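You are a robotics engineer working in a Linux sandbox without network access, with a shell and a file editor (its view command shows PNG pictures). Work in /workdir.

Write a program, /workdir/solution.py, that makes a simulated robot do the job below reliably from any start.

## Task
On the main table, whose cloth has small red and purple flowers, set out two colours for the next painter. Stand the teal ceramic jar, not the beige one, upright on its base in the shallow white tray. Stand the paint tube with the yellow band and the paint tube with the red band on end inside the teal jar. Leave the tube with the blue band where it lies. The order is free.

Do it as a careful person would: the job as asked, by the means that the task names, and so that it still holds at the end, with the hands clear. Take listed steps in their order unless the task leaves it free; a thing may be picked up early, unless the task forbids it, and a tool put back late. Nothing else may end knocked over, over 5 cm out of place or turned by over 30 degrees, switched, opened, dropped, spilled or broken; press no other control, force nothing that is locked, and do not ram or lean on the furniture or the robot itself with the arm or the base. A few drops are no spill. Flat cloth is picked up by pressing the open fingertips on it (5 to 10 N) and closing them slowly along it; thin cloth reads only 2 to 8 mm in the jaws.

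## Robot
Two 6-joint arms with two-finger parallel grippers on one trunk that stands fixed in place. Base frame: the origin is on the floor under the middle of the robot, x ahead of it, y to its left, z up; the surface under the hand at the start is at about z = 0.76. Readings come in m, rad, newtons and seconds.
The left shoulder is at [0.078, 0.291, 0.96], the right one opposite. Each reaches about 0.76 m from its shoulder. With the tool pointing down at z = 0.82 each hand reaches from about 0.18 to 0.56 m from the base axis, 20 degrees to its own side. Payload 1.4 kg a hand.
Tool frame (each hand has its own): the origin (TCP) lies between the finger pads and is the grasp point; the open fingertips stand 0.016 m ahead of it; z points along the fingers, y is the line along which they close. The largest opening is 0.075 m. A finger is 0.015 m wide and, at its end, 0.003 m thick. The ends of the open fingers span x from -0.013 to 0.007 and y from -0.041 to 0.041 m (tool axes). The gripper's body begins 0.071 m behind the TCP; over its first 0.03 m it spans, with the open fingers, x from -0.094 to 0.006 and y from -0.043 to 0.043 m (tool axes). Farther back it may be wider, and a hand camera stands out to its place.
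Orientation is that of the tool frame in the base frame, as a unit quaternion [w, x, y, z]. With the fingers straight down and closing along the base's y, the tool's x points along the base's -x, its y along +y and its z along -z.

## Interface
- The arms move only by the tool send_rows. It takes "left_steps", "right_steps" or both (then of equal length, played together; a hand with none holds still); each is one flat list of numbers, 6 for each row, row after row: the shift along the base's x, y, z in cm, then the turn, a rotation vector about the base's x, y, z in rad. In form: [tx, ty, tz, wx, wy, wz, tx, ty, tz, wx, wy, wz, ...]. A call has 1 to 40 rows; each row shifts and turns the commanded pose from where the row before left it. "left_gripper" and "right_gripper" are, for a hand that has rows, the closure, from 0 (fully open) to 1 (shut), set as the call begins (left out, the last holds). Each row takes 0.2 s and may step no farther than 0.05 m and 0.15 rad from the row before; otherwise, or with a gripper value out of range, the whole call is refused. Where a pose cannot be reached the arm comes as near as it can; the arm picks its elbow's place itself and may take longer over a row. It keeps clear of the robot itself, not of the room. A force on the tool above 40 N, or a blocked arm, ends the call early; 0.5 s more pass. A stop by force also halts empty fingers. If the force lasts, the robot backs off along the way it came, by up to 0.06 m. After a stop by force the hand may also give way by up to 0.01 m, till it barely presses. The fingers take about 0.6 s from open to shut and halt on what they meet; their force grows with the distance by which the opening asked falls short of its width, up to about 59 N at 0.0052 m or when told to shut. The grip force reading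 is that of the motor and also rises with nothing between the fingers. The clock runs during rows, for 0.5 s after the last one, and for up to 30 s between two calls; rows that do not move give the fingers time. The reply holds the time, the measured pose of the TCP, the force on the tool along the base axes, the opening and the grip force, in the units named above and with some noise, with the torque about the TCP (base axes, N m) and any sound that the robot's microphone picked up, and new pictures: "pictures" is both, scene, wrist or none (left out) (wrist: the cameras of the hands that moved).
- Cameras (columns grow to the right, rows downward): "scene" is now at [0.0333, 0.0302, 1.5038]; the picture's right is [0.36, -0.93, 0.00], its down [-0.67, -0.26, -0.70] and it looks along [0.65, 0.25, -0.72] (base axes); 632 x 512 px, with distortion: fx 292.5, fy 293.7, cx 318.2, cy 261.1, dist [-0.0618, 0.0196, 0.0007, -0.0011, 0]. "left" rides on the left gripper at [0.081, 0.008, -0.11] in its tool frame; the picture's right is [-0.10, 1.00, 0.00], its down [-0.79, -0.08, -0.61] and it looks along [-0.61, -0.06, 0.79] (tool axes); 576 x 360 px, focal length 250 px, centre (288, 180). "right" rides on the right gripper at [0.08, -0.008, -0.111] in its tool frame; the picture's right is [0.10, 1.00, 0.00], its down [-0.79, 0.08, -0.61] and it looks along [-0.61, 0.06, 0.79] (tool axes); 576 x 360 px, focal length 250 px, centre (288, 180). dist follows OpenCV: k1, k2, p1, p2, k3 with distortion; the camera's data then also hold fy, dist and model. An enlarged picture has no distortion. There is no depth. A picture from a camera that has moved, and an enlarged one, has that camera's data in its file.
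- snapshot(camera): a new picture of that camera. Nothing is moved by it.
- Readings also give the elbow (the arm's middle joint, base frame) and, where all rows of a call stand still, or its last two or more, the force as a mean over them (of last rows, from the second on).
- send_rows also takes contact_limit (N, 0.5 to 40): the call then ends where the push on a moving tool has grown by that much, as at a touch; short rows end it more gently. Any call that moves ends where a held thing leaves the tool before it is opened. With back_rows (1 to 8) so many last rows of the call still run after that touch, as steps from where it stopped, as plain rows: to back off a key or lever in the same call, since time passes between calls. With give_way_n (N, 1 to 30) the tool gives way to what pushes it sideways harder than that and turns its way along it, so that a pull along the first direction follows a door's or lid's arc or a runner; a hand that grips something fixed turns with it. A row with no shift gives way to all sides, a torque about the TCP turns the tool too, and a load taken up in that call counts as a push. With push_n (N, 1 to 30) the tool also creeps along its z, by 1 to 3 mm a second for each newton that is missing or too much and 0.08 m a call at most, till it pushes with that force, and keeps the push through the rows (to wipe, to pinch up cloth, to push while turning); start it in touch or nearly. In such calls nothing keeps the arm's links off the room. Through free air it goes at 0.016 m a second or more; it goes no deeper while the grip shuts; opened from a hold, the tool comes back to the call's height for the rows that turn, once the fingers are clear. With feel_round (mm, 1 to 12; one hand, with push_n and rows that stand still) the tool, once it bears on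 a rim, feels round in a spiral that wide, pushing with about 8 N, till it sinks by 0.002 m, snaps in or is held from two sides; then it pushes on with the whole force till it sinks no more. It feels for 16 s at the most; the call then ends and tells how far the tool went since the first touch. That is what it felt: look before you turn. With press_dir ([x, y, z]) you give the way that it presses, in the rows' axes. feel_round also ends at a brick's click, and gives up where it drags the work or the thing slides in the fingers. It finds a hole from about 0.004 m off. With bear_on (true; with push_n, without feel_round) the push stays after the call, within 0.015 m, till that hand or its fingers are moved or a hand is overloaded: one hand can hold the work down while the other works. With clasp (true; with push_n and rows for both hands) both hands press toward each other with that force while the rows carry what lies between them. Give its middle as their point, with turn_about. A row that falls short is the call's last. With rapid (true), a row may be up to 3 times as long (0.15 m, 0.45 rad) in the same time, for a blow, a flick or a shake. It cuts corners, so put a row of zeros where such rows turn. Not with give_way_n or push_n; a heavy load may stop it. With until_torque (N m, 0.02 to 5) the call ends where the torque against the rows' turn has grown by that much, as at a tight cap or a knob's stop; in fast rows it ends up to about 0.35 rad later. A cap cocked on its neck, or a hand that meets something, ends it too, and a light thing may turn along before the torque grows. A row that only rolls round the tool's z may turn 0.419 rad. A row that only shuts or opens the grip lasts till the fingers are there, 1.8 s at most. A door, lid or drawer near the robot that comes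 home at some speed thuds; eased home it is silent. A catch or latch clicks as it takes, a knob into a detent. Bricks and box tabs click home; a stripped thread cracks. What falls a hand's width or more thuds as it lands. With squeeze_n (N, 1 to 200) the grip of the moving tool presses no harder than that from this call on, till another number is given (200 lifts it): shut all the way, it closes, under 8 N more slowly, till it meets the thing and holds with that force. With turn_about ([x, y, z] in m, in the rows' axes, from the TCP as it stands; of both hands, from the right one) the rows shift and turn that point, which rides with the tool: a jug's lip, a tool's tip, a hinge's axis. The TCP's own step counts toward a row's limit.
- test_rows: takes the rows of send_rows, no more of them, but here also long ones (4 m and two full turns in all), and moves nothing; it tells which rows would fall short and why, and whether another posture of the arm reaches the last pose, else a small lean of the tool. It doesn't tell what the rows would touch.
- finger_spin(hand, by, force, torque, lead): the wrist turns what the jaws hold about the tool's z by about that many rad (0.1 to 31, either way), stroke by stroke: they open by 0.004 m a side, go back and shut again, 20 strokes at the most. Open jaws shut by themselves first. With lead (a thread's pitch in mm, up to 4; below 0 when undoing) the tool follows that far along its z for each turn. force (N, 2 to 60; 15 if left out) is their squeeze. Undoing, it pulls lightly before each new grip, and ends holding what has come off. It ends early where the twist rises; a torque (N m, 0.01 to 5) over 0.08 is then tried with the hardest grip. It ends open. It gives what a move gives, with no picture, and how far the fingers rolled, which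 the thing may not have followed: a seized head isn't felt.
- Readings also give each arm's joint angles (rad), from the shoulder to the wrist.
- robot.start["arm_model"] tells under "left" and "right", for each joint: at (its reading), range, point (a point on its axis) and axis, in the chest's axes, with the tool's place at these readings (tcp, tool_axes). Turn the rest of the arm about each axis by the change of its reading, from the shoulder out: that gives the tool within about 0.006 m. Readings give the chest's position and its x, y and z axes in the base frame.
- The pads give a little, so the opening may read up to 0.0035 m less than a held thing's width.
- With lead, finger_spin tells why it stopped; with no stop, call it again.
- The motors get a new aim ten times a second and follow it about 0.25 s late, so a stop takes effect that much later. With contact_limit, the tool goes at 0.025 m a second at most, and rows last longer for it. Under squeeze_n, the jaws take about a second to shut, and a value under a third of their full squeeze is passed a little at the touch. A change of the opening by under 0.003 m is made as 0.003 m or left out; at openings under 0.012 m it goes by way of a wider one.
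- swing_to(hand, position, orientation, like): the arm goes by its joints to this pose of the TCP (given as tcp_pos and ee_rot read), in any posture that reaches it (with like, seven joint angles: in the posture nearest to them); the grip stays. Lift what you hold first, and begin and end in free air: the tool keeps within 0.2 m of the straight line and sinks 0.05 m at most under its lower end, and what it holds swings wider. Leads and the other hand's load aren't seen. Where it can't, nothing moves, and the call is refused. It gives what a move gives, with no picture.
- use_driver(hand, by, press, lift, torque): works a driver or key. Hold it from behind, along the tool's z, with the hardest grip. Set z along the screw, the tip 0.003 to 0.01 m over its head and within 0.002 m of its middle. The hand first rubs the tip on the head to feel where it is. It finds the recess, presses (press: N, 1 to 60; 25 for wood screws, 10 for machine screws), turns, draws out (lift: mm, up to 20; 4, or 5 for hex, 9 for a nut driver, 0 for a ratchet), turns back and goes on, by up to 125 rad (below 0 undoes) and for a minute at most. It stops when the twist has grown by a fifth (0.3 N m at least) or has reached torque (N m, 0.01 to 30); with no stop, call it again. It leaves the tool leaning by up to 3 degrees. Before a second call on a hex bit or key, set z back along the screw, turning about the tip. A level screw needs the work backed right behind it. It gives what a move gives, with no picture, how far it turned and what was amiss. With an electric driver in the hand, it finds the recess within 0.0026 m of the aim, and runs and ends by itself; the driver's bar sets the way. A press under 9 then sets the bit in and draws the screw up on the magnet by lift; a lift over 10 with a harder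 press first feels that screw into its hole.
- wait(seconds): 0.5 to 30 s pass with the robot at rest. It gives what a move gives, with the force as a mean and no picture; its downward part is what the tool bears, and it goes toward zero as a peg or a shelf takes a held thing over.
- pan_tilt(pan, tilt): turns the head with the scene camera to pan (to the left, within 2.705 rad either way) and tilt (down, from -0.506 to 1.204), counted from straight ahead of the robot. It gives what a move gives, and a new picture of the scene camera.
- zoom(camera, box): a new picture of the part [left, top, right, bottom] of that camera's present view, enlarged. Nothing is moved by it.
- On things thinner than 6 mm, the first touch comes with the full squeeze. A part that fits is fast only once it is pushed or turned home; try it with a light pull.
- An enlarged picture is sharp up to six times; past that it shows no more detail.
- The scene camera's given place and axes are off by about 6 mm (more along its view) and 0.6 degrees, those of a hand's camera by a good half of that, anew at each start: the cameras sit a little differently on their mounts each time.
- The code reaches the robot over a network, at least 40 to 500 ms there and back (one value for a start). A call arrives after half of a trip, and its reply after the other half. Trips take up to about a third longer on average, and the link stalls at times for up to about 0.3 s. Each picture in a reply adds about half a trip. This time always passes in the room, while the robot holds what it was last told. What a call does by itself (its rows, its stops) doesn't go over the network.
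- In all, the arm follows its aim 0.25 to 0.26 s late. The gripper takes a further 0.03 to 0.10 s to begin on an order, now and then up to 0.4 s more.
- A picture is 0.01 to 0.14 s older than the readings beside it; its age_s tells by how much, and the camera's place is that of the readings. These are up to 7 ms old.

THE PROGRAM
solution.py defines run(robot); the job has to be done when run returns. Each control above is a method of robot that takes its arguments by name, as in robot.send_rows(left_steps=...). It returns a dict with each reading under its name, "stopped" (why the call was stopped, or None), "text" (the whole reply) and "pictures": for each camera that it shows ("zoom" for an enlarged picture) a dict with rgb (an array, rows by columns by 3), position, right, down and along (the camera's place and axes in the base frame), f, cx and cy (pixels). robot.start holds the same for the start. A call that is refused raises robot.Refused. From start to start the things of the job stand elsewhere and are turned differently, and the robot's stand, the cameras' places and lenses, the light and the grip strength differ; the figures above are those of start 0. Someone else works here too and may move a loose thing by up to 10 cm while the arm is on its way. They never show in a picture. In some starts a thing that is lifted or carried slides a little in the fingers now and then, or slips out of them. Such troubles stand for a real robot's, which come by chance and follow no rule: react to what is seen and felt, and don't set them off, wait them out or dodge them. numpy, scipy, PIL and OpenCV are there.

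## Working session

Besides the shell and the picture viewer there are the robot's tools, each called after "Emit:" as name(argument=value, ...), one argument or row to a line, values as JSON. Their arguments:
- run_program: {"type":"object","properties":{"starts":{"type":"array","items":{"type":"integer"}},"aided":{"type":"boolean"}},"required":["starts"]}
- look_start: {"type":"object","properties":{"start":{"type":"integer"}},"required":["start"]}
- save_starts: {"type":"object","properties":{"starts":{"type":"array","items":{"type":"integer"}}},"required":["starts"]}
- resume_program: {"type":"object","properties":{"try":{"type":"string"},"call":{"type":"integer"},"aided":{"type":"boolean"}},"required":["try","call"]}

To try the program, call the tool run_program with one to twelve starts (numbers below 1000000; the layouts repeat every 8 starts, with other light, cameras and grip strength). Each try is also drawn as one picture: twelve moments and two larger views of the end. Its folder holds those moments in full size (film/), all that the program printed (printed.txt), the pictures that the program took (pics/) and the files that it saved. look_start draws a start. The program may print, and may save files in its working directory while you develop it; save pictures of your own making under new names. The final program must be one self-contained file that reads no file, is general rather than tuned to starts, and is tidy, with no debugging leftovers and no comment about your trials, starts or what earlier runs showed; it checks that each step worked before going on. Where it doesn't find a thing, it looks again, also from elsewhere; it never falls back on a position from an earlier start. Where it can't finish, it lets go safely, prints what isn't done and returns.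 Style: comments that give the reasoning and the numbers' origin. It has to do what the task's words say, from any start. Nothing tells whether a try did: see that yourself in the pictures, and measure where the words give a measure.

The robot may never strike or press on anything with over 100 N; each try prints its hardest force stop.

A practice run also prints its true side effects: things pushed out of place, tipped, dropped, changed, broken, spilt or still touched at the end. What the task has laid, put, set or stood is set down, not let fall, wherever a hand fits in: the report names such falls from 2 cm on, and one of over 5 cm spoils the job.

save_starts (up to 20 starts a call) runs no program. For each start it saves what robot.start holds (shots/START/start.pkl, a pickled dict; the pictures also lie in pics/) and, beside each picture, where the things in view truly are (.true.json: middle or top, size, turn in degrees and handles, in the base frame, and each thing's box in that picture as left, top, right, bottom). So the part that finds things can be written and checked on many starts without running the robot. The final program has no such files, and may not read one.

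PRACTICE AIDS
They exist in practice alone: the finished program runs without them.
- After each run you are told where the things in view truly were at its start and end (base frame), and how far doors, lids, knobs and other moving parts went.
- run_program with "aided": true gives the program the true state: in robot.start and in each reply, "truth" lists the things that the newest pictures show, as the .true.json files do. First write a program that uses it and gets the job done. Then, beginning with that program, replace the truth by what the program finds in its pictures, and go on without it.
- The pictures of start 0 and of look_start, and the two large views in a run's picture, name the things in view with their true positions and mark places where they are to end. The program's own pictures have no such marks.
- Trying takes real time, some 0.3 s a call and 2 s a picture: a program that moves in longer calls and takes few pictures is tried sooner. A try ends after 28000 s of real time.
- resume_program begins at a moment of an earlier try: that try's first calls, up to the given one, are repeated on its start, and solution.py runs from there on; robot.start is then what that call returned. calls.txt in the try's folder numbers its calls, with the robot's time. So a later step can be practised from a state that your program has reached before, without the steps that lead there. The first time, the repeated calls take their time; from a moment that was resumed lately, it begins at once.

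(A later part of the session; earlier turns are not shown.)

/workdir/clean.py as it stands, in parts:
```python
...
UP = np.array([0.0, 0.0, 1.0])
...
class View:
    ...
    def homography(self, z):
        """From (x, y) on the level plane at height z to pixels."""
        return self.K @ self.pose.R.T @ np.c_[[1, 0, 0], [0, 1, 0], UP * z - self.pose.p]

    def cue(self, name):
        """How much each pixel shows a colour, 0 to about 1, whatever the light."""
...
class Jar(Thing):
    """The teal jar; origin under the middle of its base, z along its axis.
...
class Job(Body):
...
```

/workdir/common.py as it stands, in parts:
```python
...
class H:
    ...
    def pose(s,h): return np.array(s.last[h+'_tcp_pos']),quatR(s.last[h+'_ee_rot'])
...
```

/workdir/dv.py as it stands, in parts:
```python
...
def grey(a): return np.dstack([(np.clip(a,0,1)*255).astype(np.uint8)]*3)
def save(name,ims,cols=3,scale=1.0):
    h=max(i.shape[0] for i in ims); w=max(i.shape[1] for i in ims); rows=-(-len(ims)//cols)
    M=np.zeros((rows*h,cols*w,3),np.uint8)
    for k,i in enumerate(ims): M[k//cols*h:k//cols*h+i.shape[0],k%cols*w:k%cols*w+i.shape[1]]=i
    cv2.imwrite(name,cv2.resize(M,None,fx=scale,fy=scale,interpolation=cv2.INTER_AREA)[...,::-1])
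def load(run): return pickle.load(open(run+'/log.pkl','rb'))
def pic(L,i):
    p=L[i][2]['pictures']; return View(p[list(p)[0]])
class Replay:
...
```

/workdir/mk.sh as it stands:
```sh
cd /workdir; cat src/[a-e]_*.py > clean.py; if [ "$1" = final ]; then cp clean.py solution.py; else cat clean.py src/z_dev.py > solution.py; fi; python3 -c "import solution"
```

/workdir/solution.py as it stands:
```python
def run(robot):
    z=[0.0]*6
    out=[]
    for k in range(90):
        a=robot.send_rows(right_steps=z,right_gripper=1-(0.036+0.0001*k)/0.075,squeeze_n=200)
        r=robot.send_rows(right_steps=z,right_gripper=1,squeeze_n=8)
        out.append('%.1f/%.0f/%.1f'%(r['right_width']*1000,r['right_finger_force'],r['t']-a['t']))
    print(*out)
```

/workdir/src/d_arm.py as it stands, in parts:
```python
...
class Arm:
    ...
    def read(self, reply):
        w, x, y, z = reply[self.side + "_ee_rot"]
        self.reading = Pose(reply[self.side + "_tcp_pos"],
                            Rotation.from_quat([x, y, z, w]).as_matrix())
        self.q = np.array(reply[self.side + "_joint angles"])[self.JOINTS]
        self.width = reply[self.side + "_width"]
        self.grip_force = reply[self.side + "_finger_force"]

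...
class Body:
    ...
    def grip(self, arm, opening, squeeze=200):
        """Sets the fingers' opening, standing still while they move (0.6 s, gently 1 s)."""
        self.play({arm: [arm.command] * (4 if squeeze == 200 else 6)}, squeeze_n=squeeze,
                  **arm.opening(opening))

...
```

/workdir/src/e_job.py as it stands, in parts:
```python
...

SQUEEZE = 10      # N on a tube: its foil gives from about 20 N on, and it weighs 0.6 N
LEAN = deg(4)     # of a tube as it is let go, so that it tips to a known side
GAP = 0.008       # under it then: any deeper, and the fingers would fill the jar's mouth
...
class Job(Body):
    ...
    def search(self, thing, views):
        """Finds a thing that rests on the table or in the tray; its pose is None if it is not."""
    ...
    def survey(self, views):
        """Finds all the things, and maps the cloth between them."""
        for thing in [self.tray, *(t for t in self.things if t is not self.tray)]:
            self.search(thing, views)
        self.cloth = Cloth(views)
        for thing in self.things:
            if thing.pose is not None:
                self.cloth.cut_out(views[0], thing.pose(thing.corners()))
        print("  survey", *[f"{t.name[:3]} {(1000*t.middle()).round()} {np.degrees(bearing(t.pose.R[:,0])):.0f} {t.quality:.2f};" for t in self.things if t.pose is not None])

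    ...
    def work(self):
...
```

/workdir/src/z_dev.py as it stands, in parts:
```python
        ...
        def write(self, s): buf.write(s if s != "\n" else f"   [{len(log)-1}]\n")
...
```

```bash
cd /workdir && sed -n 260,490p src/e_job.py; cat src/z_dev.py; cat dv.py; cat t22.py; cat show.py
```

```text
        height = Tray.HEIGHT + 0.03
        self.rise(arm, height)
        self.see_held_jar(arm)
        self.rise(arm, TABLE + height - self.jar.pose.p[2])
        for _ in range(3):
            self.settle(arm, self.jar_goal(arm, tray.pose(UP * height)), 0.008, 0.015, tries=3)
            known = tray.pose
            if not self.search(tray, [self.see_held_jar(arm)]):
                tray.pose = known
                if not self.search(tray, self.table_views()):
                    raise Retry("the tray is not where it was")
            print("  tray", tray.quality, tray.pose.p)
            if norm(tray.pose.p - known.p) < 0.02:
                break
        self.set_jar_down(arm, tray.pose(UP * Tray.FLOOR))

    # ------------------------------------------------------------ the tubes

    @staticmethod
    def tube_grip(tube, tilt, side, reverse, opening):
        """The pose that takes a lying tube by its band, where it balances.

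        The fingers go as deep as leaves their lowest corner 2.5 mm above the tube's underside.
        None, if they then do not get past its axis.
        """
        R = tool_axes(bearing(-tube.pose.R[:, 0]) + np.pi * reverse, tilt, side)
        drop = -((finger_points(opening) - [0, 0, TIP[2]]) @ R[2]).min()
        bite = (0.0065 - drop) / -R[2, 2]
        return Pose(tube.middle() - R @ [0, 0, TIP[2] - bite], R) if bite > 0 else None

    def choose_tube_grip(self, arm, tube, reverse):
        """The plainest grip that is in reach and clear of other things, and its clearance."""
        best = (0.0, None)
        angles = itertools.product(np.arange(-12, 45, 4), np.arange(-18, 19, 6))
        for tilt, side in deg(sorted(angles, key=lambda a: abs(a[0] - 14) + 2.5 * abs(a[1]))):
            for opening in (0.044, 0.034):
                style = (tilt, side, reverse, opening)
                grip = self.tube_grip(tube, *style)
                if grip is None:
                    continue
                if not (arm.reaches(grip, 0.75) and arm.reaches(grip.moved(UP * 0.07), 0.5)):
                    break
                gap = self.clearance(grip(np.vstack([finger_points(opening), BODY])), [tube])
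                if gap > 0.005:
                    return gap, style
                best = max(best, (gap, style), key=lambda b: b[0])
        return best

    def pick_tube(self, arm, tube, style):
        print("  style", arm.side, np.degrees(style[:2]).round(), style[2:])
        self.travel({arm: self.tube_grip(tube, *style).moved(UP * 0.07)}, **arm.opening(style[3]))
        for height in (0.026, 0.0, 0.0):
            before, whole = tube.middle(), self.hand_view(arm)
            quality = tube.fit([self.hand_closeup(arm, whole, before, 0.07)], ON_TABLE)
            print("  tube seen", round(quality, 2), np.round(1000 * (tube.middle() - before), 1), bool(whole.matches))
            if quality < 0.35:
                raise Retry(f"the {tube.name} is not where it was")
            print("  miss", self.settle(arm, self.tube_grip(tube, *style).moved(UP * height), 0.0025, step=0.008))
        self.grip(arm, 0, SQUEEZE)
        print("  width", arm.width, arm.grip_force)
        if not 0.02 < arm.width < 0.033:
            raise Retry(f"the fingers missed the {tube.name}")
        arm.take(tube)
        arm.hold.p[1] -= arm.tool().inv()(tube.middle())[1]      # closing has centred it
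        self.rise(arm, 0.06)

    def see_held_tube(self, holder, looker):
        """Fits the tube in the air, to the head's picture and that of a hand's camera."""
        tube, whole = holder.load, self.hand_view(looker)
        tube.pose = before = holder.tool() @ holder.hold
        views = [self.scene(tube.middle(), 0.08),
                 self.hand_closeup(looker, whole, tube.middle(), 0.09)]
        tube.fit(views, (0.01, 0.01, 0.01, 0.15, 0.15, 0.15), 0.014)
        change = tube.pose.minus(before)
        print("  in air", round(tube.quality, 2), np.round(1000 * change[:3], 1), np.round(np.degrees(change[3:]), 1), bool(whole.matches), holder.width)
        if tube.quality < 0.3:
            raise Retry(f"the {tube.name} is not as it should be in the fingers")
        holder.take(tube)
        return whole

    def lay_tube(self, arm, picker):
        """Lays the held tube on the free cloth before the robot, pointing away from picker."""
        tube = arm.load
        spots = [np.array([x, y, 0]) for y in (-0.04, 0.04, -0.12, 0.12) for x in (0.39, 0.43)]
        for swing, spot in itertools.product(deg([0, 30, -30, 60, -60, 90, -90, 135, -135, 180]),
                                             spots):
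            lying = tube.lying(spot, picker.azimuth(spot) + np.pi + swing)
            goal = lying @ arm.hold.inv()
            if (arm.reaches(goal) and arm.reaches(goal.moved(UP * 0.06))
                    and self.clearance(goal(arm.points_at_risk())) > 0.025):
                break
        self.travel({arm: goal.moved(UP * 0.06)})
        self.hand_view(arm)
        self.settle(arm, goal.moved(UP * 0.002), 0.003, step=0.008)
        tube.pose, arm.load = lying, None
        self.grip(arm, 0.04)
        self.rise(arm, 0.07)

    @staticmethod
    def shoulder_grip(rake, short=0.0):
        """The pose, in the tube's frame, that holds it from the cap's end, 7 mm past the shoulder.

        On the thinner cap or crimp the fingers' squeeze is not held to its limit. The hand is
        raked to the side that lay on the cloth, away from the giving hand.
        """
        R = turn([0, rake, 0]) @ np.c_[-UP, [0, -1, 0], [-1, 0, 0]]
        return Pose([Tube.SHOULDER - 0.007 + short, 0, 0] - R @ TIP, R)

    def offer(self, giver, taker):
        """A pose of the giver's tube, cap up, that suits both arms, and the taker's rake.

        Raked by 25 degrees the fingers fit the jar's mouth best; a far jar asks for more.
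        """
        spot, hand = self.jar.pose(UP * 0.09), np.vstack([finger_points(0.04), BODY])
        for least in deg(np.arange(25, 44, 2)):
            R = tool_axes(taker.azimuth(spot), least)
            if taker.reaches(Pose(spot - R @ TIP, R), 0.7):
                break
        for rake in least + LEAN + deg([0, 2, 4]):
            grip = self.shoulder_grip(rake)
            if cKDTree(giver.hold.inv()(hand)).query(grip(BODY))[0].min() < 0.018:
                continue
            for tilt, swing, x, z in itertools.product(deg([42, 30, 54]), (0.4, 0.15, 0.65),
                                                       (0.38, 0.33), (0.93, 0.98)):
                spot = np.array([x, 0.0, z])
                taking = Pose(spot, tool_axes(taker.azimuth(spot) - swing * taker.sign, tilt))
                giving = taking @ grip.inv() @ giver.hold.inv()
                hands = np.vstack([giving(hand), taking(hand)])
                if (giver.reaches(giving, 0.8) and taker.reaches(taking, 0.8)
                        and hands[:, 2].min() > TABLE + 0.05 and self.clearance(hands) > 0.03):
                    print("  offer", np.degrees([rake, tilt]).round(), swing, x, z)
                    return giving @ giver.hold, rake
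        return None

    def hand_over(self, giver, taker, offered, rake):
        """The other hand takes the tube from its end: only so does it reach the jar's floor."""
        tube = giver.load
        self.travel({giver: offered @ giver.hold.inv()})
        self.see_held_tube(giver, giver)
        self.travel({taker: tube.pose @ self.shoulder_grip(rake, 0.07)}, **taker.opening(0.04))
        for short in (0.034, 0.0, 0.0):
            self.see_held_tube(giver, taker)
            print("  miss", self.settle(taker, tube.pose @ self.shoulder_grip(rake, short), 0.002, 0.008))
        self.grip(taker, 0, SQUEEZE)
        print("  width", taker.width, taker.grip_force, giver.width, giver.grip_force)
        if not 0.02 < taker.width < 0.028:
            self.grip(taker, 0.04)
            self.line(taker, tube.pose @ self.shoulder_grip(rake, 0.07))
            self.park(taker)
            raise Retry(f"the other hand got no hold on the {tube.name}")
        taker.take(tube)
        giver.load = None
        self.grip(giver, 0.05)
        self.line(giver, giver.tool().moved(-0.07 * giver.tool().R[:, 2]), 0.015)
        self.park(giver)

    def hanging(self, arm, foot, lean):
        """The tool's pose that has the held tube's flat end at foot, and its cap ahead of it.

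        High up, where the arm's reach is shorter, the tube leans less or the other way.
        """
        azimuth = arm.azimuth(foot)
        for lean in lean - deg(np.arange(0, 30, 2)):
            R = tool_axes(azimuth, deg(25))
            R = aligning(R @ arm.hold.R[:, 0], UP + heading(azimuth) * np.tan(lean)) @ R
            pose = Pose(foot - R @ arm.hold.p, R)
            if arm.reaches(pose, 0.7):
                return pose
        raise Retry("the jar is out of reach")

    def into_jar(self, arm, height):
        """The tool's pose on the way down into the jar, with the tube so high above its floor.

        At the end the fingers are in the middle of the mouth. The first tube, let go, tips to
        the far wall; the second leans more, so that its foot comes down before the first's.
        """
        lean = LEAN * (2 if self.inside else 1)
        foot = self.jar.pose(UP * (Jar.FLOOR + GAP))
        fingers = self.hanging(arm, foot, lean)(finger_points(arm.width))
        mouth = self.jar.pose(UP * Jar.HEIGHT)
        fingers = fingers[np.abs(fingers[:, 2] - mouth[2]) < 0.005, :2]
        if len(fingers):
            foot[:2] += mouth[:2] - cv2.minEnclosingCircle(np.float32(fingers * 1000))[0] / np.array(1000)
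        return self.hanging(arm, foot + UP * (height - GAP), lean)

    def insert(self, arm):
        tube, jar = arm.load, self.jar
        self.see_held_tube(arm, arm)
        self.travel({arm: self.into_jar(arm, Jar.HEIGHT + 0.035)})
        for height, within in ((Jar.HEIGHT + 0.008, 0.006), (0.07, 0.003), (0.04, 0.002), (GAP, 0.003)):
            known = jar.pose
            view = self.see_held_tube(arm, arm) if height > 0.05 else self.hand_view(arm)
            quality = jar.fit([view], ON_TABLE, 0.01)
            print("  jar", round(quality, 2), (1000 * (jar.pose.p - known.p)).round(1), bool(view.matches))
            if quality < 0.25:
                raise Retry("the jar is not where it was")
            print("  miss", self.settle(arm, self.into_jar(arm, height), within, 0.008, tries=3), arm.q[2])
        self.hand_view(arm)
        print("  foot", (1000 * jar.pose.inv()((arm.tool() @ arm.hold).p)).round(1))
        self.inside.add(tube)
        tube.pose = arm.load = None
        self.grip(arm, arm.width + 0.005)
        self.rise(arm, 0.07, 0.008)

    def stand_tube(self, tube):
        taker = self.nearest_arm(self.jar)
        giver = self.arms[taker is self.arms[0]]
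        grips = [(arm, *self.choose_tube_grip(arm, tube, reverse))
                 for arm, reverse in ((giver, False),)]
        arm, gap, style = grips[0]
        self.pick_tube(arm, tube, style)
        self.hand_over(giver, taker, *self.offer(giver, taker))
        self.insert(taker)

    def work(self):
        self.calibrate()
        self.park(self.arms[1])
        self.move_jar()
        for tube in self.tubes:
            self.park()
            self.survey(self.table_views())
            self.stand_tube(tube)
            self.look_into_jar()
        self.park()
        self.scene(self.jar.middle(), 0.1)


def run(robot):
    Job(robot).work()


_run = run
def run(robot):
    import pickle, traceback, sys, io
    np.set_printoptions(precision=4, suppress=True, linewidth=150)
    log = [("start", {}, robot.start)]
    class Rec:
        start = robot.start; Refused = robot.Refused
        def __getattr__(self, name):
            def call(**kw):
                r = getattr(robot, name)(**kw); log.append((name, kw, r)); return r
            return call
    out = sys.stdout; buf = io.StringIO()
    class Tee:
        def write(self, s): buf.write(s if s != "\n" else f"   [{len(log)-1}]\n")
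        def flush(self): pass
    sys.stdout = Tee()
    try: _run(Rec())
    except Exception as e: print("  ", [f"{f.name}:{f.lineno}" for f in traceback.extract_tb(e.__traceback__)]); print(repr(e))
    sys.stdout = out
    open("out.txt", "w").write(buf.getvalue()); pickle.dump(log, open("log.pkl", "wb"))
    print("\n".join(l for l in buf.getvalue().split("\n") if not l.startswith("  ") )[-700:])
import pickle,numpy as np,cv2
import clean as S
from clean import *
np.set_printoptions(precision=4,suppress=True,linewidth=190)
def draw(view,things,im=None,col=(255,0,255)):
    im=view.rgb.copy() if im is None else im
    for t in things:
        if t.pose is None: continue
        if isinstance(t,Tray): L=[t.rim(25)[0]]
        else: L=[o[1][o[2]] for o in t.outlines(view)]
        if isinstance(t,Tube): L.append(t.section(0))
        for P in L:
            for u,v in view.project(t.pose(P)): cv2.circle(im,(int(round(u*4)),int(round(v*4))),3,col,-1,shift=2)
    return im
def grey(a): return np.dstack([(np.clip(a,0,1)*255).astype(np.uint8)]*3)
def save(name,ims,cols=3,scale=1.0):
    h=max(i.shape[0] for i in ims); w=max(i.shape[1] for i in ims); rows=-(-len(ims)//cols)
    M=np.zeros((rows*h,cols*w,3),np.uint8)
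    for k,i in enumerate(ims): M[k//cols*h:k//cols*h+i.shape[0],k%cols*w:k%cols*w+i.shape[1]]=i
    cv2.imwrite(name,cv2.resize(M,None,fx=scale,fy=scale,interpolation=cv2.INTER_AREA)[...,::-1])
def load(run): return pickle.load(open(run+'/log.pkl','rb'))
def pic(L,i):
    p=L[i][2]['pictures']; return View(p[list(p)[0]])
class Replay:
    Refused=RuntimeError
    def __init__(s,L): s.L=L; s.start=L[0][2]; s.i=0
    def __getattr__(s,name):
        def call(**kw):
            s.i+=1
            if s.i>=len(s.L) or s.L[s.i][0]!=name: raise StopIteration(f'{s.i} {name}')
            return s.L[s.i][2]
        return call
def calibrated(L):
    J=Job(Replay(L)); J.calibrate(); return J
def sview(J,L,i):
    p=L[i][2]['pictures']; return J.scene_view(p[list(p)[0]])
from dv import *
import sys
L=load(sys.argv[1]); J=Job(Replay(L))
import io,contextlib
try:
    with contextlib.redirect_stdout(io.StringIO()): J.work()
except Exception as e: print(repr(e))
taker,giver=J.arms
print(giver.hold.p,giver.hold.R)
hand = np.vstack([finger_points(0.04), BODY])
for tw in (0,25,-25,50):
    print(tw,cKDTree(giver.hold.inv()(hand)).query(J.shoulder_grip(deg(29),deg(tw))(BODY))[0].min())
grip=J.shoulder_grip(deg(29),0)
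for tilt, swing, x, z in itertools.product(deg([42, 54]), (0.4, 0.65),(0.38,), (0.93,)):
    spot = np.array([x, 0.0, z])
    taking = Pose(spot, tool_axes(taker.azimuth(spot) - swing * taker.sign, tilt))
    giving = taking @ grip.inv() @ giver.hold.inv()
    hands = np.vstack([giving(hand), taking(hand)])
    print(tilt,swing,giver.inverse(giving),taker.inverse(taking),hands[:,2].min(),J.clearance(hands))
import pickle,sys,numpy as np
np.set_printoptions(precision=4,suppress=True,linewidth=190)
L=pickle.load(open(sys.argv[1]+'/log.pkl','rb')); a,b=int(sys.argv[2]),int(sys.argv[3]); side=sys.argv[4] if len(sys.argv)>4 else 'left'
names=sys.argv[5:]
for i,(n,k,r) in enumerate(L):
    if a<=i<=b and side+'_tcp_pos' in r:
        st=np.reshape(k.get(side+'_steps',[0]*6),(-1,6))
        tr=[(t['centre'],t.get('tilt')) for t in r.get('truth',[]) if any(x in t['name'] for x in names) and 'centre' in t and t['centre'][0]<0.9]
        print(i,len(st),(st.sum(0)*[10,10,10,57.3,57.3,57.3]).round(1),np.array(r[side+'_tcp_pos']),r[side+'_force'],r[side+'_width'],r[side+'_finger_force'],np.array(r[side+'_joint angles'])[[0,1,3,4,5,6]],tr or '',(r.get('stopped') or '')[:60])
```

```bash
cd /workdir && cp -r src src_bak1 && python3 - <<'EOF'
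import re
s=open('src/e_job.py').read()
s=s.replace('''SQUEEZE = 10      # N on a tube: its foil gives from about 20 N on, and it weighs 0.6 N
''','''SQUEEZE = 8       # N on a tube: foil dents under more, and under less the fingers creep
TOUCH = 3         # N that still hold it (0.6 N) while a second hand's squeeze is added
''')
s=s.replace('''        for thing in [self.tray, *(t for t in self.things if t is not self.tray)]:
            self.search(thing, views)
''','''        for thing in [self.tray, *(t for t in self.things if t is not self.tray)]:
            if thing not in [arm.load for arm in self.arms]:
                self.search(thing, views)
''')
s=s.replace('''        self.grip(taker, 0, SQUEEZE)
        print("  width", taker.width, taker.grip_force, giver.width, giver.grip_force)
        if not 0.02 < taker.width < 0.028:
            self.grip(taker, 0.04)
''','''        self.grip(giver, 0, TOUCH)
        print("  eased", giver.width, giver.grip_force)
        self.grip(taker, 0, SQUEEZE)
        print("  width", taker.width, taker.grip_force, giver.width, giver.grip_force)
        if not 0.018 < taker.width < 0.028:
            self.grip(taker, 0.04)
''')
open('src/e_job.py','w').write(s)
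EOF
bash mk.sh
```

```text
(no output)
```

Emit:
run_program(
  starts=[1],
)

```text
start 1: the program ran to its end; ended at 291 s after 178 calls; force stops 0; side effects: none; picture: runs/040_start1/film.png
truly, at the start (base frame, m): brush jar middle [0.78, 0.21, 0.825], turned 90.0 degrees; white paint tray top [0.58, 0.21, 0.763], turned 90.0 degrees; lemon yellow paint tube middle [0.518, 0.0, 0.771], turned -174.0 degrees; brush jar top [0.78, 0.21, 0.764], turned 90.0 degrees; cadmium red paint tube middle [0.518, -0.05, 0.771], turned 178.0 degrees; ultramarine paint tube middle [0.518, -0.099, 0.771], turned 170.0 degrees; paint tray middle [0.58, 0.21, 0.772], turned 90.0 degrees; drawing pencil middle [0.52, -0.29, 0.764], turned 110.0 degrees
truly, at the end (base frame, m): brush jar middle [0.579, 0.213, 0.829], turned 77.0 degrees; lemon yellow paint tube middle [0.599, 0.211, 0.818], turned -9.0 degrees; cadmium red paint tube middle [0.582, 0.212, 0.82], turned -10.0 degrees; paper sign middle [0.54, -0.59, 0.76], its own corners [[0.658, -0.451, 0.76], [0.449, -0.433, 0.76], [0.423, -0.729, 0.76], [0.632, -0.747, 0.76]], 100% lying open; drawing pencil middle [0.52, -0.29, 0.764], turned 110.0 degrees
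```

View /workdir/runs/040_start1/film.png

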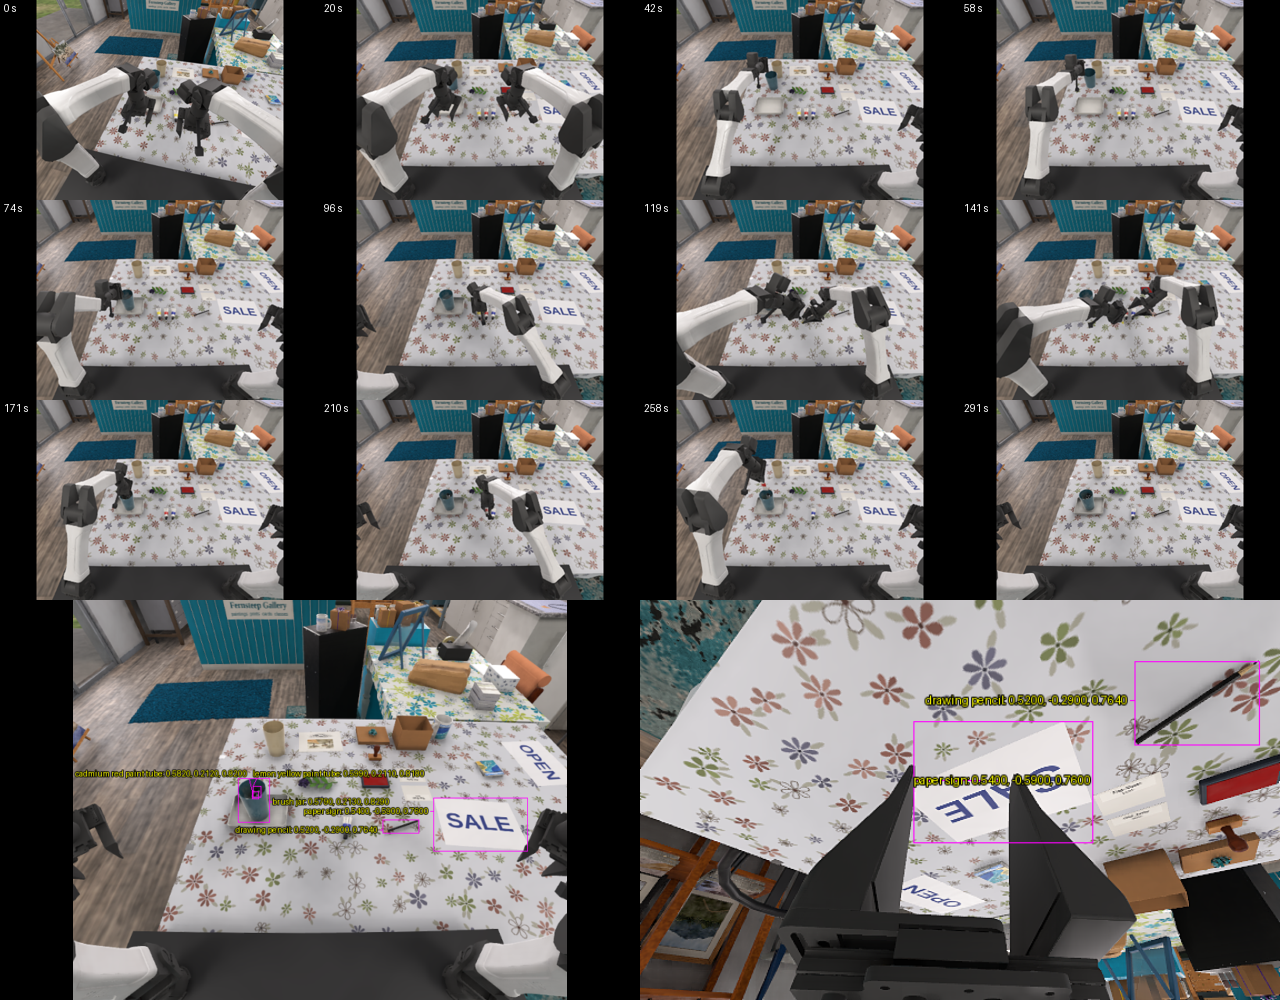

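```bash
cd /workdir && grep -v route runs/040_start1/out.txt | cut -c1-170; ls runs/040_start1 runs/040_start1/pics | tail -12
```

```text
  survey tea [773. 224. 826.] 1 0.65; whi [571. 221. 772.] 90 0.71; yel [505.  12. 769.] -174 0.99; red [505. -37. 769.] 179 0.97; blu [505. -87. 769.] 171 0.96;   [7]
  mount left [-0.3  1.1  2.7]   [15]
  mount right [ 0.  -2.2  5.6]   [15]
  survey tea [765. 214. 826.] 13 0.80; whi [568. 213. 772.] 90 0.97; yel [503.   5. 769.] -174 0.97; red [504. -44. 769.] 178 0.97; blu [504. -93. 769.] 171 0.95;   [15]
  scene [-0.57 -0.39] 1.0173 4   [15]
  tilt 66.0 0.0161   [16]
  jar seen 0.85 [-10.2  -1.1   2.6] False 1.47   [18]
  tilt 68.0 0.0142   [18]
  jar seen 0.9 [ 2.5 -1.  10.5] False 0.48   [20]
  tilt 68.0 0.0142   [20]
  jar seen 0.54 [ -3.2  -1.  -11.6] False 0.579   [25]
  miss [  0.    0.9 -18.9]   [25]
  jar seen 0.96 [ 0.2 -0.5 -1.4] False 0.618   [28]
  miss [-1.3  1.1  1.2]   [28]
  width 0.0081 53.1   [29]
  held 0.81 [ 14.  -2.   2.  88. -80.  -0.] 0.0073   [34]
  head 0.71 [-14.   9.  -4. -15.   3.  -0.] [0.7441 0.2225 0.8269] [-0.1068 -0.076   0.9914]   [35]
  held 1.0 [ -8.   8.  -3. -27. -22.   0.] 0.0073   [39]
  head 0.7 [ 4. -2.  1.  3. 50. -0.] [0.569  0.2188 0.8239] [0.004  0.0253 0.9997]   [40]
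  tray 0.77 [0.568  0.2129 0.76  ]   [40]
  down [-1.  1. -4.  1.  6.  2.]   [43]
  survey tea [568. 216. 828.] 17 0.65; whi [568. 213. 772.] 90 0.79; yel [503.   5. 769.] -174 0.99; red [504. -44. 769.] 179 0.97; blu [504. -93. 769.] 171 0.96;   [50]
  style right [20.  0.] (False, 0.044)   [50]
  tube seen 0.94 [0.3 0.2 0. ] True   [53]
  miss 0.0015367690093066187   [54]
  tube seen 0.9 [ 0.3 -0.   0. ] True   [56]
  miss 0.0010841285053466033   [57]
  tube seen 0.58 [0.3 0.3 0. ] True   [59]
  miss 0.0014132905503803732   [59]
  width 0.0272 5.3   [60]
  offer [29. 42.] 0.4 0.38 0.93   [62]
  in air 0.75 [ 0.4 -0.5 -0.7] [-0.9  0.5  1. ] True 0.0272   [66]
  in air 0.75 [-0.4 -1.5  1.3] [-1.2 -0.6 -3. ] True 0.0272   [70]
  miss 0.0015092496444165625   [73]
  in air 0.67 [ 0.2 -0.1 -0.1] [ 0.6 -0.1 -1.2] True 0.0269   [76]
  miss 0.001568268805595166   [79]
  in air 0.56 [0.7 1.4 0.1] [0.5 0.1 2.7] True 0.0269   [82]
  miss 0.001961521093159884   [83]
  eased 0.0269 5.6   [84]
  width 0.0227 7.8 0.0269 4.0   [85]
  in air 0.88 [-0.4 -1.4  0.1] [ 0.4  0.3 -2.8] True 0.0227   [91]
  in air 0.77 [ 0.4 -0.7 -0.8] [-0.6  0.3  1.2] True 0.0227   [95]
  jar 0.84 [-0.3  0.   0. ] True   [95]
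  miss 0.002260992023659381 0.838   [96]
  in air 0.84 [ 0.   0.2 -0.1] [ 0.4  0.2 -0.2] True 0.0227   [99]
  jar 0.5 [-0.1  0.7  0. ] True   [99]
  miss 0.001483952231156696 0.869   [100]
  jar 0.61 [ 0.4 -0.6  0. ] True   [101]
  miss 0.003485482596479294 0.974   [104]
  jar 0.59 [-1.2  0.4  0. ] True   [105]
  miss 0.0002433509823897541 1.094   [107]
  foot [ 3.9 -1.2 12.2]   [108]
  peek 0.4647887323943662   [113]
  in jar yellow 140.94291202393154   [113]
  in jar red 0.0   [113]
  survey tea [568. 216. 828.] 12 0.66; whi [567. 213. 772.] 90 0.77; red [504. -44. 769.] 179 0.97; blu [504. -93. 769.] 171 0.96;   [118]
  style right [16.  0.] (False, 0.044)   [118]
  tube seen 0.99 [0.3 0.  0. ] True   [121]
  miss 0.000936195279127892   [123]
  tube seen 0.96 [0.4 0.  0. ] True   [125]
  miss 0.001145082669815407   [126]
  tube seen 0.79 [ 0.4 -0.  -0. ] True   [128]
  miss 0.0009433062841494055   [128]
  width 0.0266 8.7   [129]
  offer [29. 42.] 0.4 0.38 0.93   [131]
  in air 0.78 [ 0.4  0.8 -1.3] [0.1 0.3 0.9] True 0.0266   [135]
  in air 0.75 [ 0.1 -0.1  0.8] [-0.  -0.7 -1.9] True 0.0266   [139]
  miss 0.0017770414748900824   [141]
  in air 0.66 [-0.3 -0.1  0.2] [ 0.1  0.  -2.2] True 0.0266   [144]
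  miss 0.0006867341716272652   [145]
  in air 0.56 [ 0.5  0.9 -0.6] [ 1.1 -0.3  1.3] True 0.0266   [148]
  miss 0.0016620031399282227   [148]
  eased 0.0263 2.9   [149]
  width 0.0221 5.5 0.026 2.4   [150]
  in air 0.76 [-0.2 -1.5  0.2] [ 1.  -0.6 -4.4] True 0.0221   [156]
  in air 0.65 [-0.8 -1.9  0.8] [-0.9 -0.7  2.8] True 0.0221   [160]
  jar 0.68 [-0.3  0.3  0. ] True   [160]
  miss 0.0012334387241287176 0.824   [161]
  in air 0.74 [ 1.3  1.1 -1.5] [ 0.4  0.7 -1.5] True 0.0221   [164]
  jar 0.44 [-0.2  0.3  0. ] True   [164]
  miss 0.002824194085266829 0.738   [165]
  jar 0.53 [0.6 0.1 0. ] True   [166]
  miss 0.0010878409344384926 0.883   [167]
  jar 0.59 [-0.9 -0.3  0. ] True   [168]
  miss 0.002775796666028856 1.0   [169]
  foot [-4.4  0.3 15.2]   [170]
  peek 0.44366197183098594   [176]
  in jar yellow 205.7300897405688   [176]
  in jar red 0.0   [176]
195_left.json
195_left.png
197_left.json
197_left.png
199_left.json
199_left.png
205_left.json
205_left.png
206_zoom.json
206_zoom.png
209_zoom.json
209_zoom.png
```

```bash
cd /workdir && python3 - <<'EOF'
from dv import *
L=load('runs/040_start1')
ims=[pic(L,i).rgb for i in (113,170,176,178)]
save('m.png',ims,2,1.0)
print([ (i,L[i][0]) for i in range(170,179)])
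EOF
```

```text
[(170, 'snapshot'), (171, 'send_rows'), (172, 'send_rows'), (173, 'send_rows'), (174, 'send_rows'), (175, 'snapshot'), (176, 'zoom'), (177, 'send_rows'), (178, 'zoom')]
```

View /workdir/m.png

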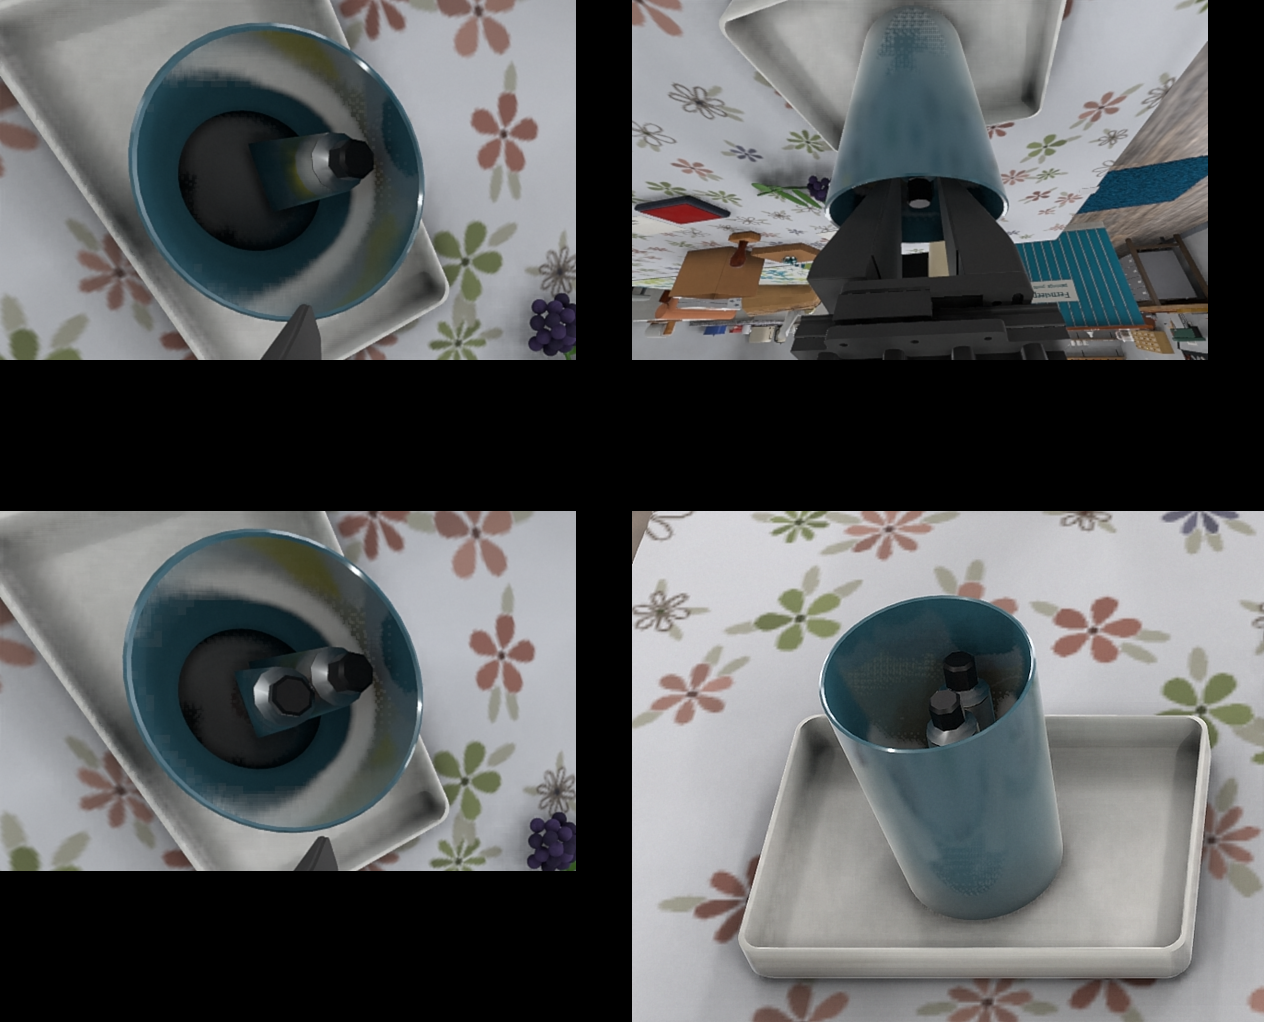

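```bash
cd /workdir && cat > t30.py <<'EOF'
from dv import *
import sys
def capscore(view, jar):
    # top view of the plane of the shoulders, 0.5 mm a cell
    centre = jar.pose(UP*(Jar.FLOOR+0.097))
    cells=np.array([[0.0005,0,centre[0]-0.05],[0,0.0005,centre[1]-0.05],[0,0,1]])
    g=cv2.warpPerspective(view.cue("white"), view.homography(centre[2])@cells,(200,200),flags=cv2.INTER_LINEAR|cv2.WARP_INVERSE_MAP)
    return g
L=load('runs/040_start1'); J=Job(Replay(L))
import io,contextlib
views=[]
o=Job.hand_closeup
def hc(self,arm,whole,point,half):
    v=o(self,arm,whole,point,half)
    if self.robot.i in (113,176): views.append((v,copy.copy(self.jar)))
    return v
Job.hand_closeup=hc
with contextlib.redirect_stdout(io.StringIO()): J.work()
ims=[]
for v,j in views:
    g=capscore(v,j); ims.append(grey(g))
    r=np.hypot(*np.mgrid[-24:25,-24:25])*0.5
    lg=np.log(g+0.05)
    disc=(r<5.5); rg=(r>8)&(r<10.5)
    s=cv2.filter2D(lg,-1,rg/rg.sum()-disc/disc.sum())
    ims.append(grey(s))
    print(s.max())
save('m.png',ims,4,1.6)
EOF
python3 t30.py
```

```text
1.9526842
1.7706764
```

View /workdir/m.png

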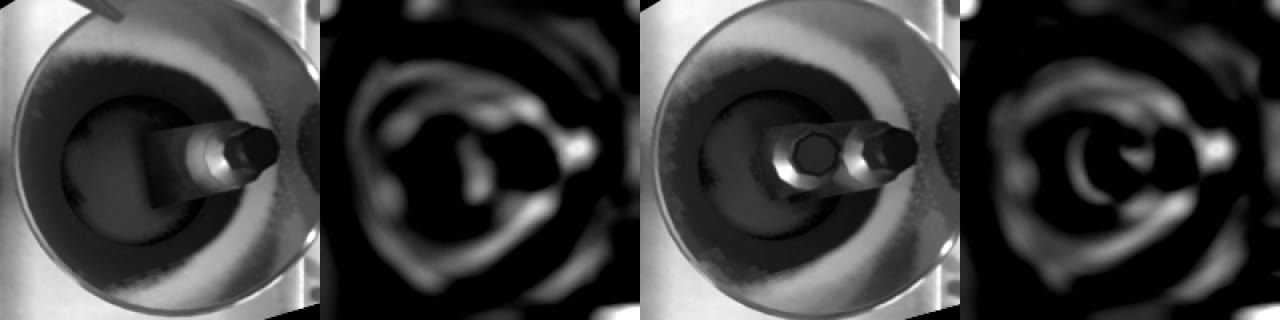

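```bash
cd /workdir && cat >> t30.py <<'EOF'
ims=[]
for v,j in views:
    g=capscore(v,j); ims.append(grey(g))
    lg=np.log(cv2.GaussianBlur(g,(0,0),0.7)+0.05)
    yy,xx=np.mgrid[:200,:200].astype(np.float32)
    best=[]
    for rad in (12.5,14):
        sc=[]
        for a in np.linspace(0,2*np.pi,24,endpoint=False):
            f=lambda r: cv2.remap(lg,xx+np.float32(r*np.cos(a)),yy+np.float32(r*np.sin(a)),cv2.INTER_LINEAR)
            sc.append(np.clip((f(rad+3)-f(rad-1))/0.3,-1,1))
        best.append(np.mean(sc,0))
    s=np.max(best,0)
    ims.append(grey(s))
    for k in range(4):
        _,m,_,p=cv2.minMaxLoc(s); print(round(m,2),p,end=' '); cv2.circle(s,p,24,0,-1)
    print()
save('m.png',ims,4,1.6)
EOF
python3 t30.py
```

```text
1.9526842
1.7706764
0.86 (163, 91) 0.74 (100, 115) 0.73 (134, 130) 0.69 (157, 170) 
0.98 (110, 96) 0.81 (162, 92) 0.68 (158, 169) 0.67 (129, 131) 
```

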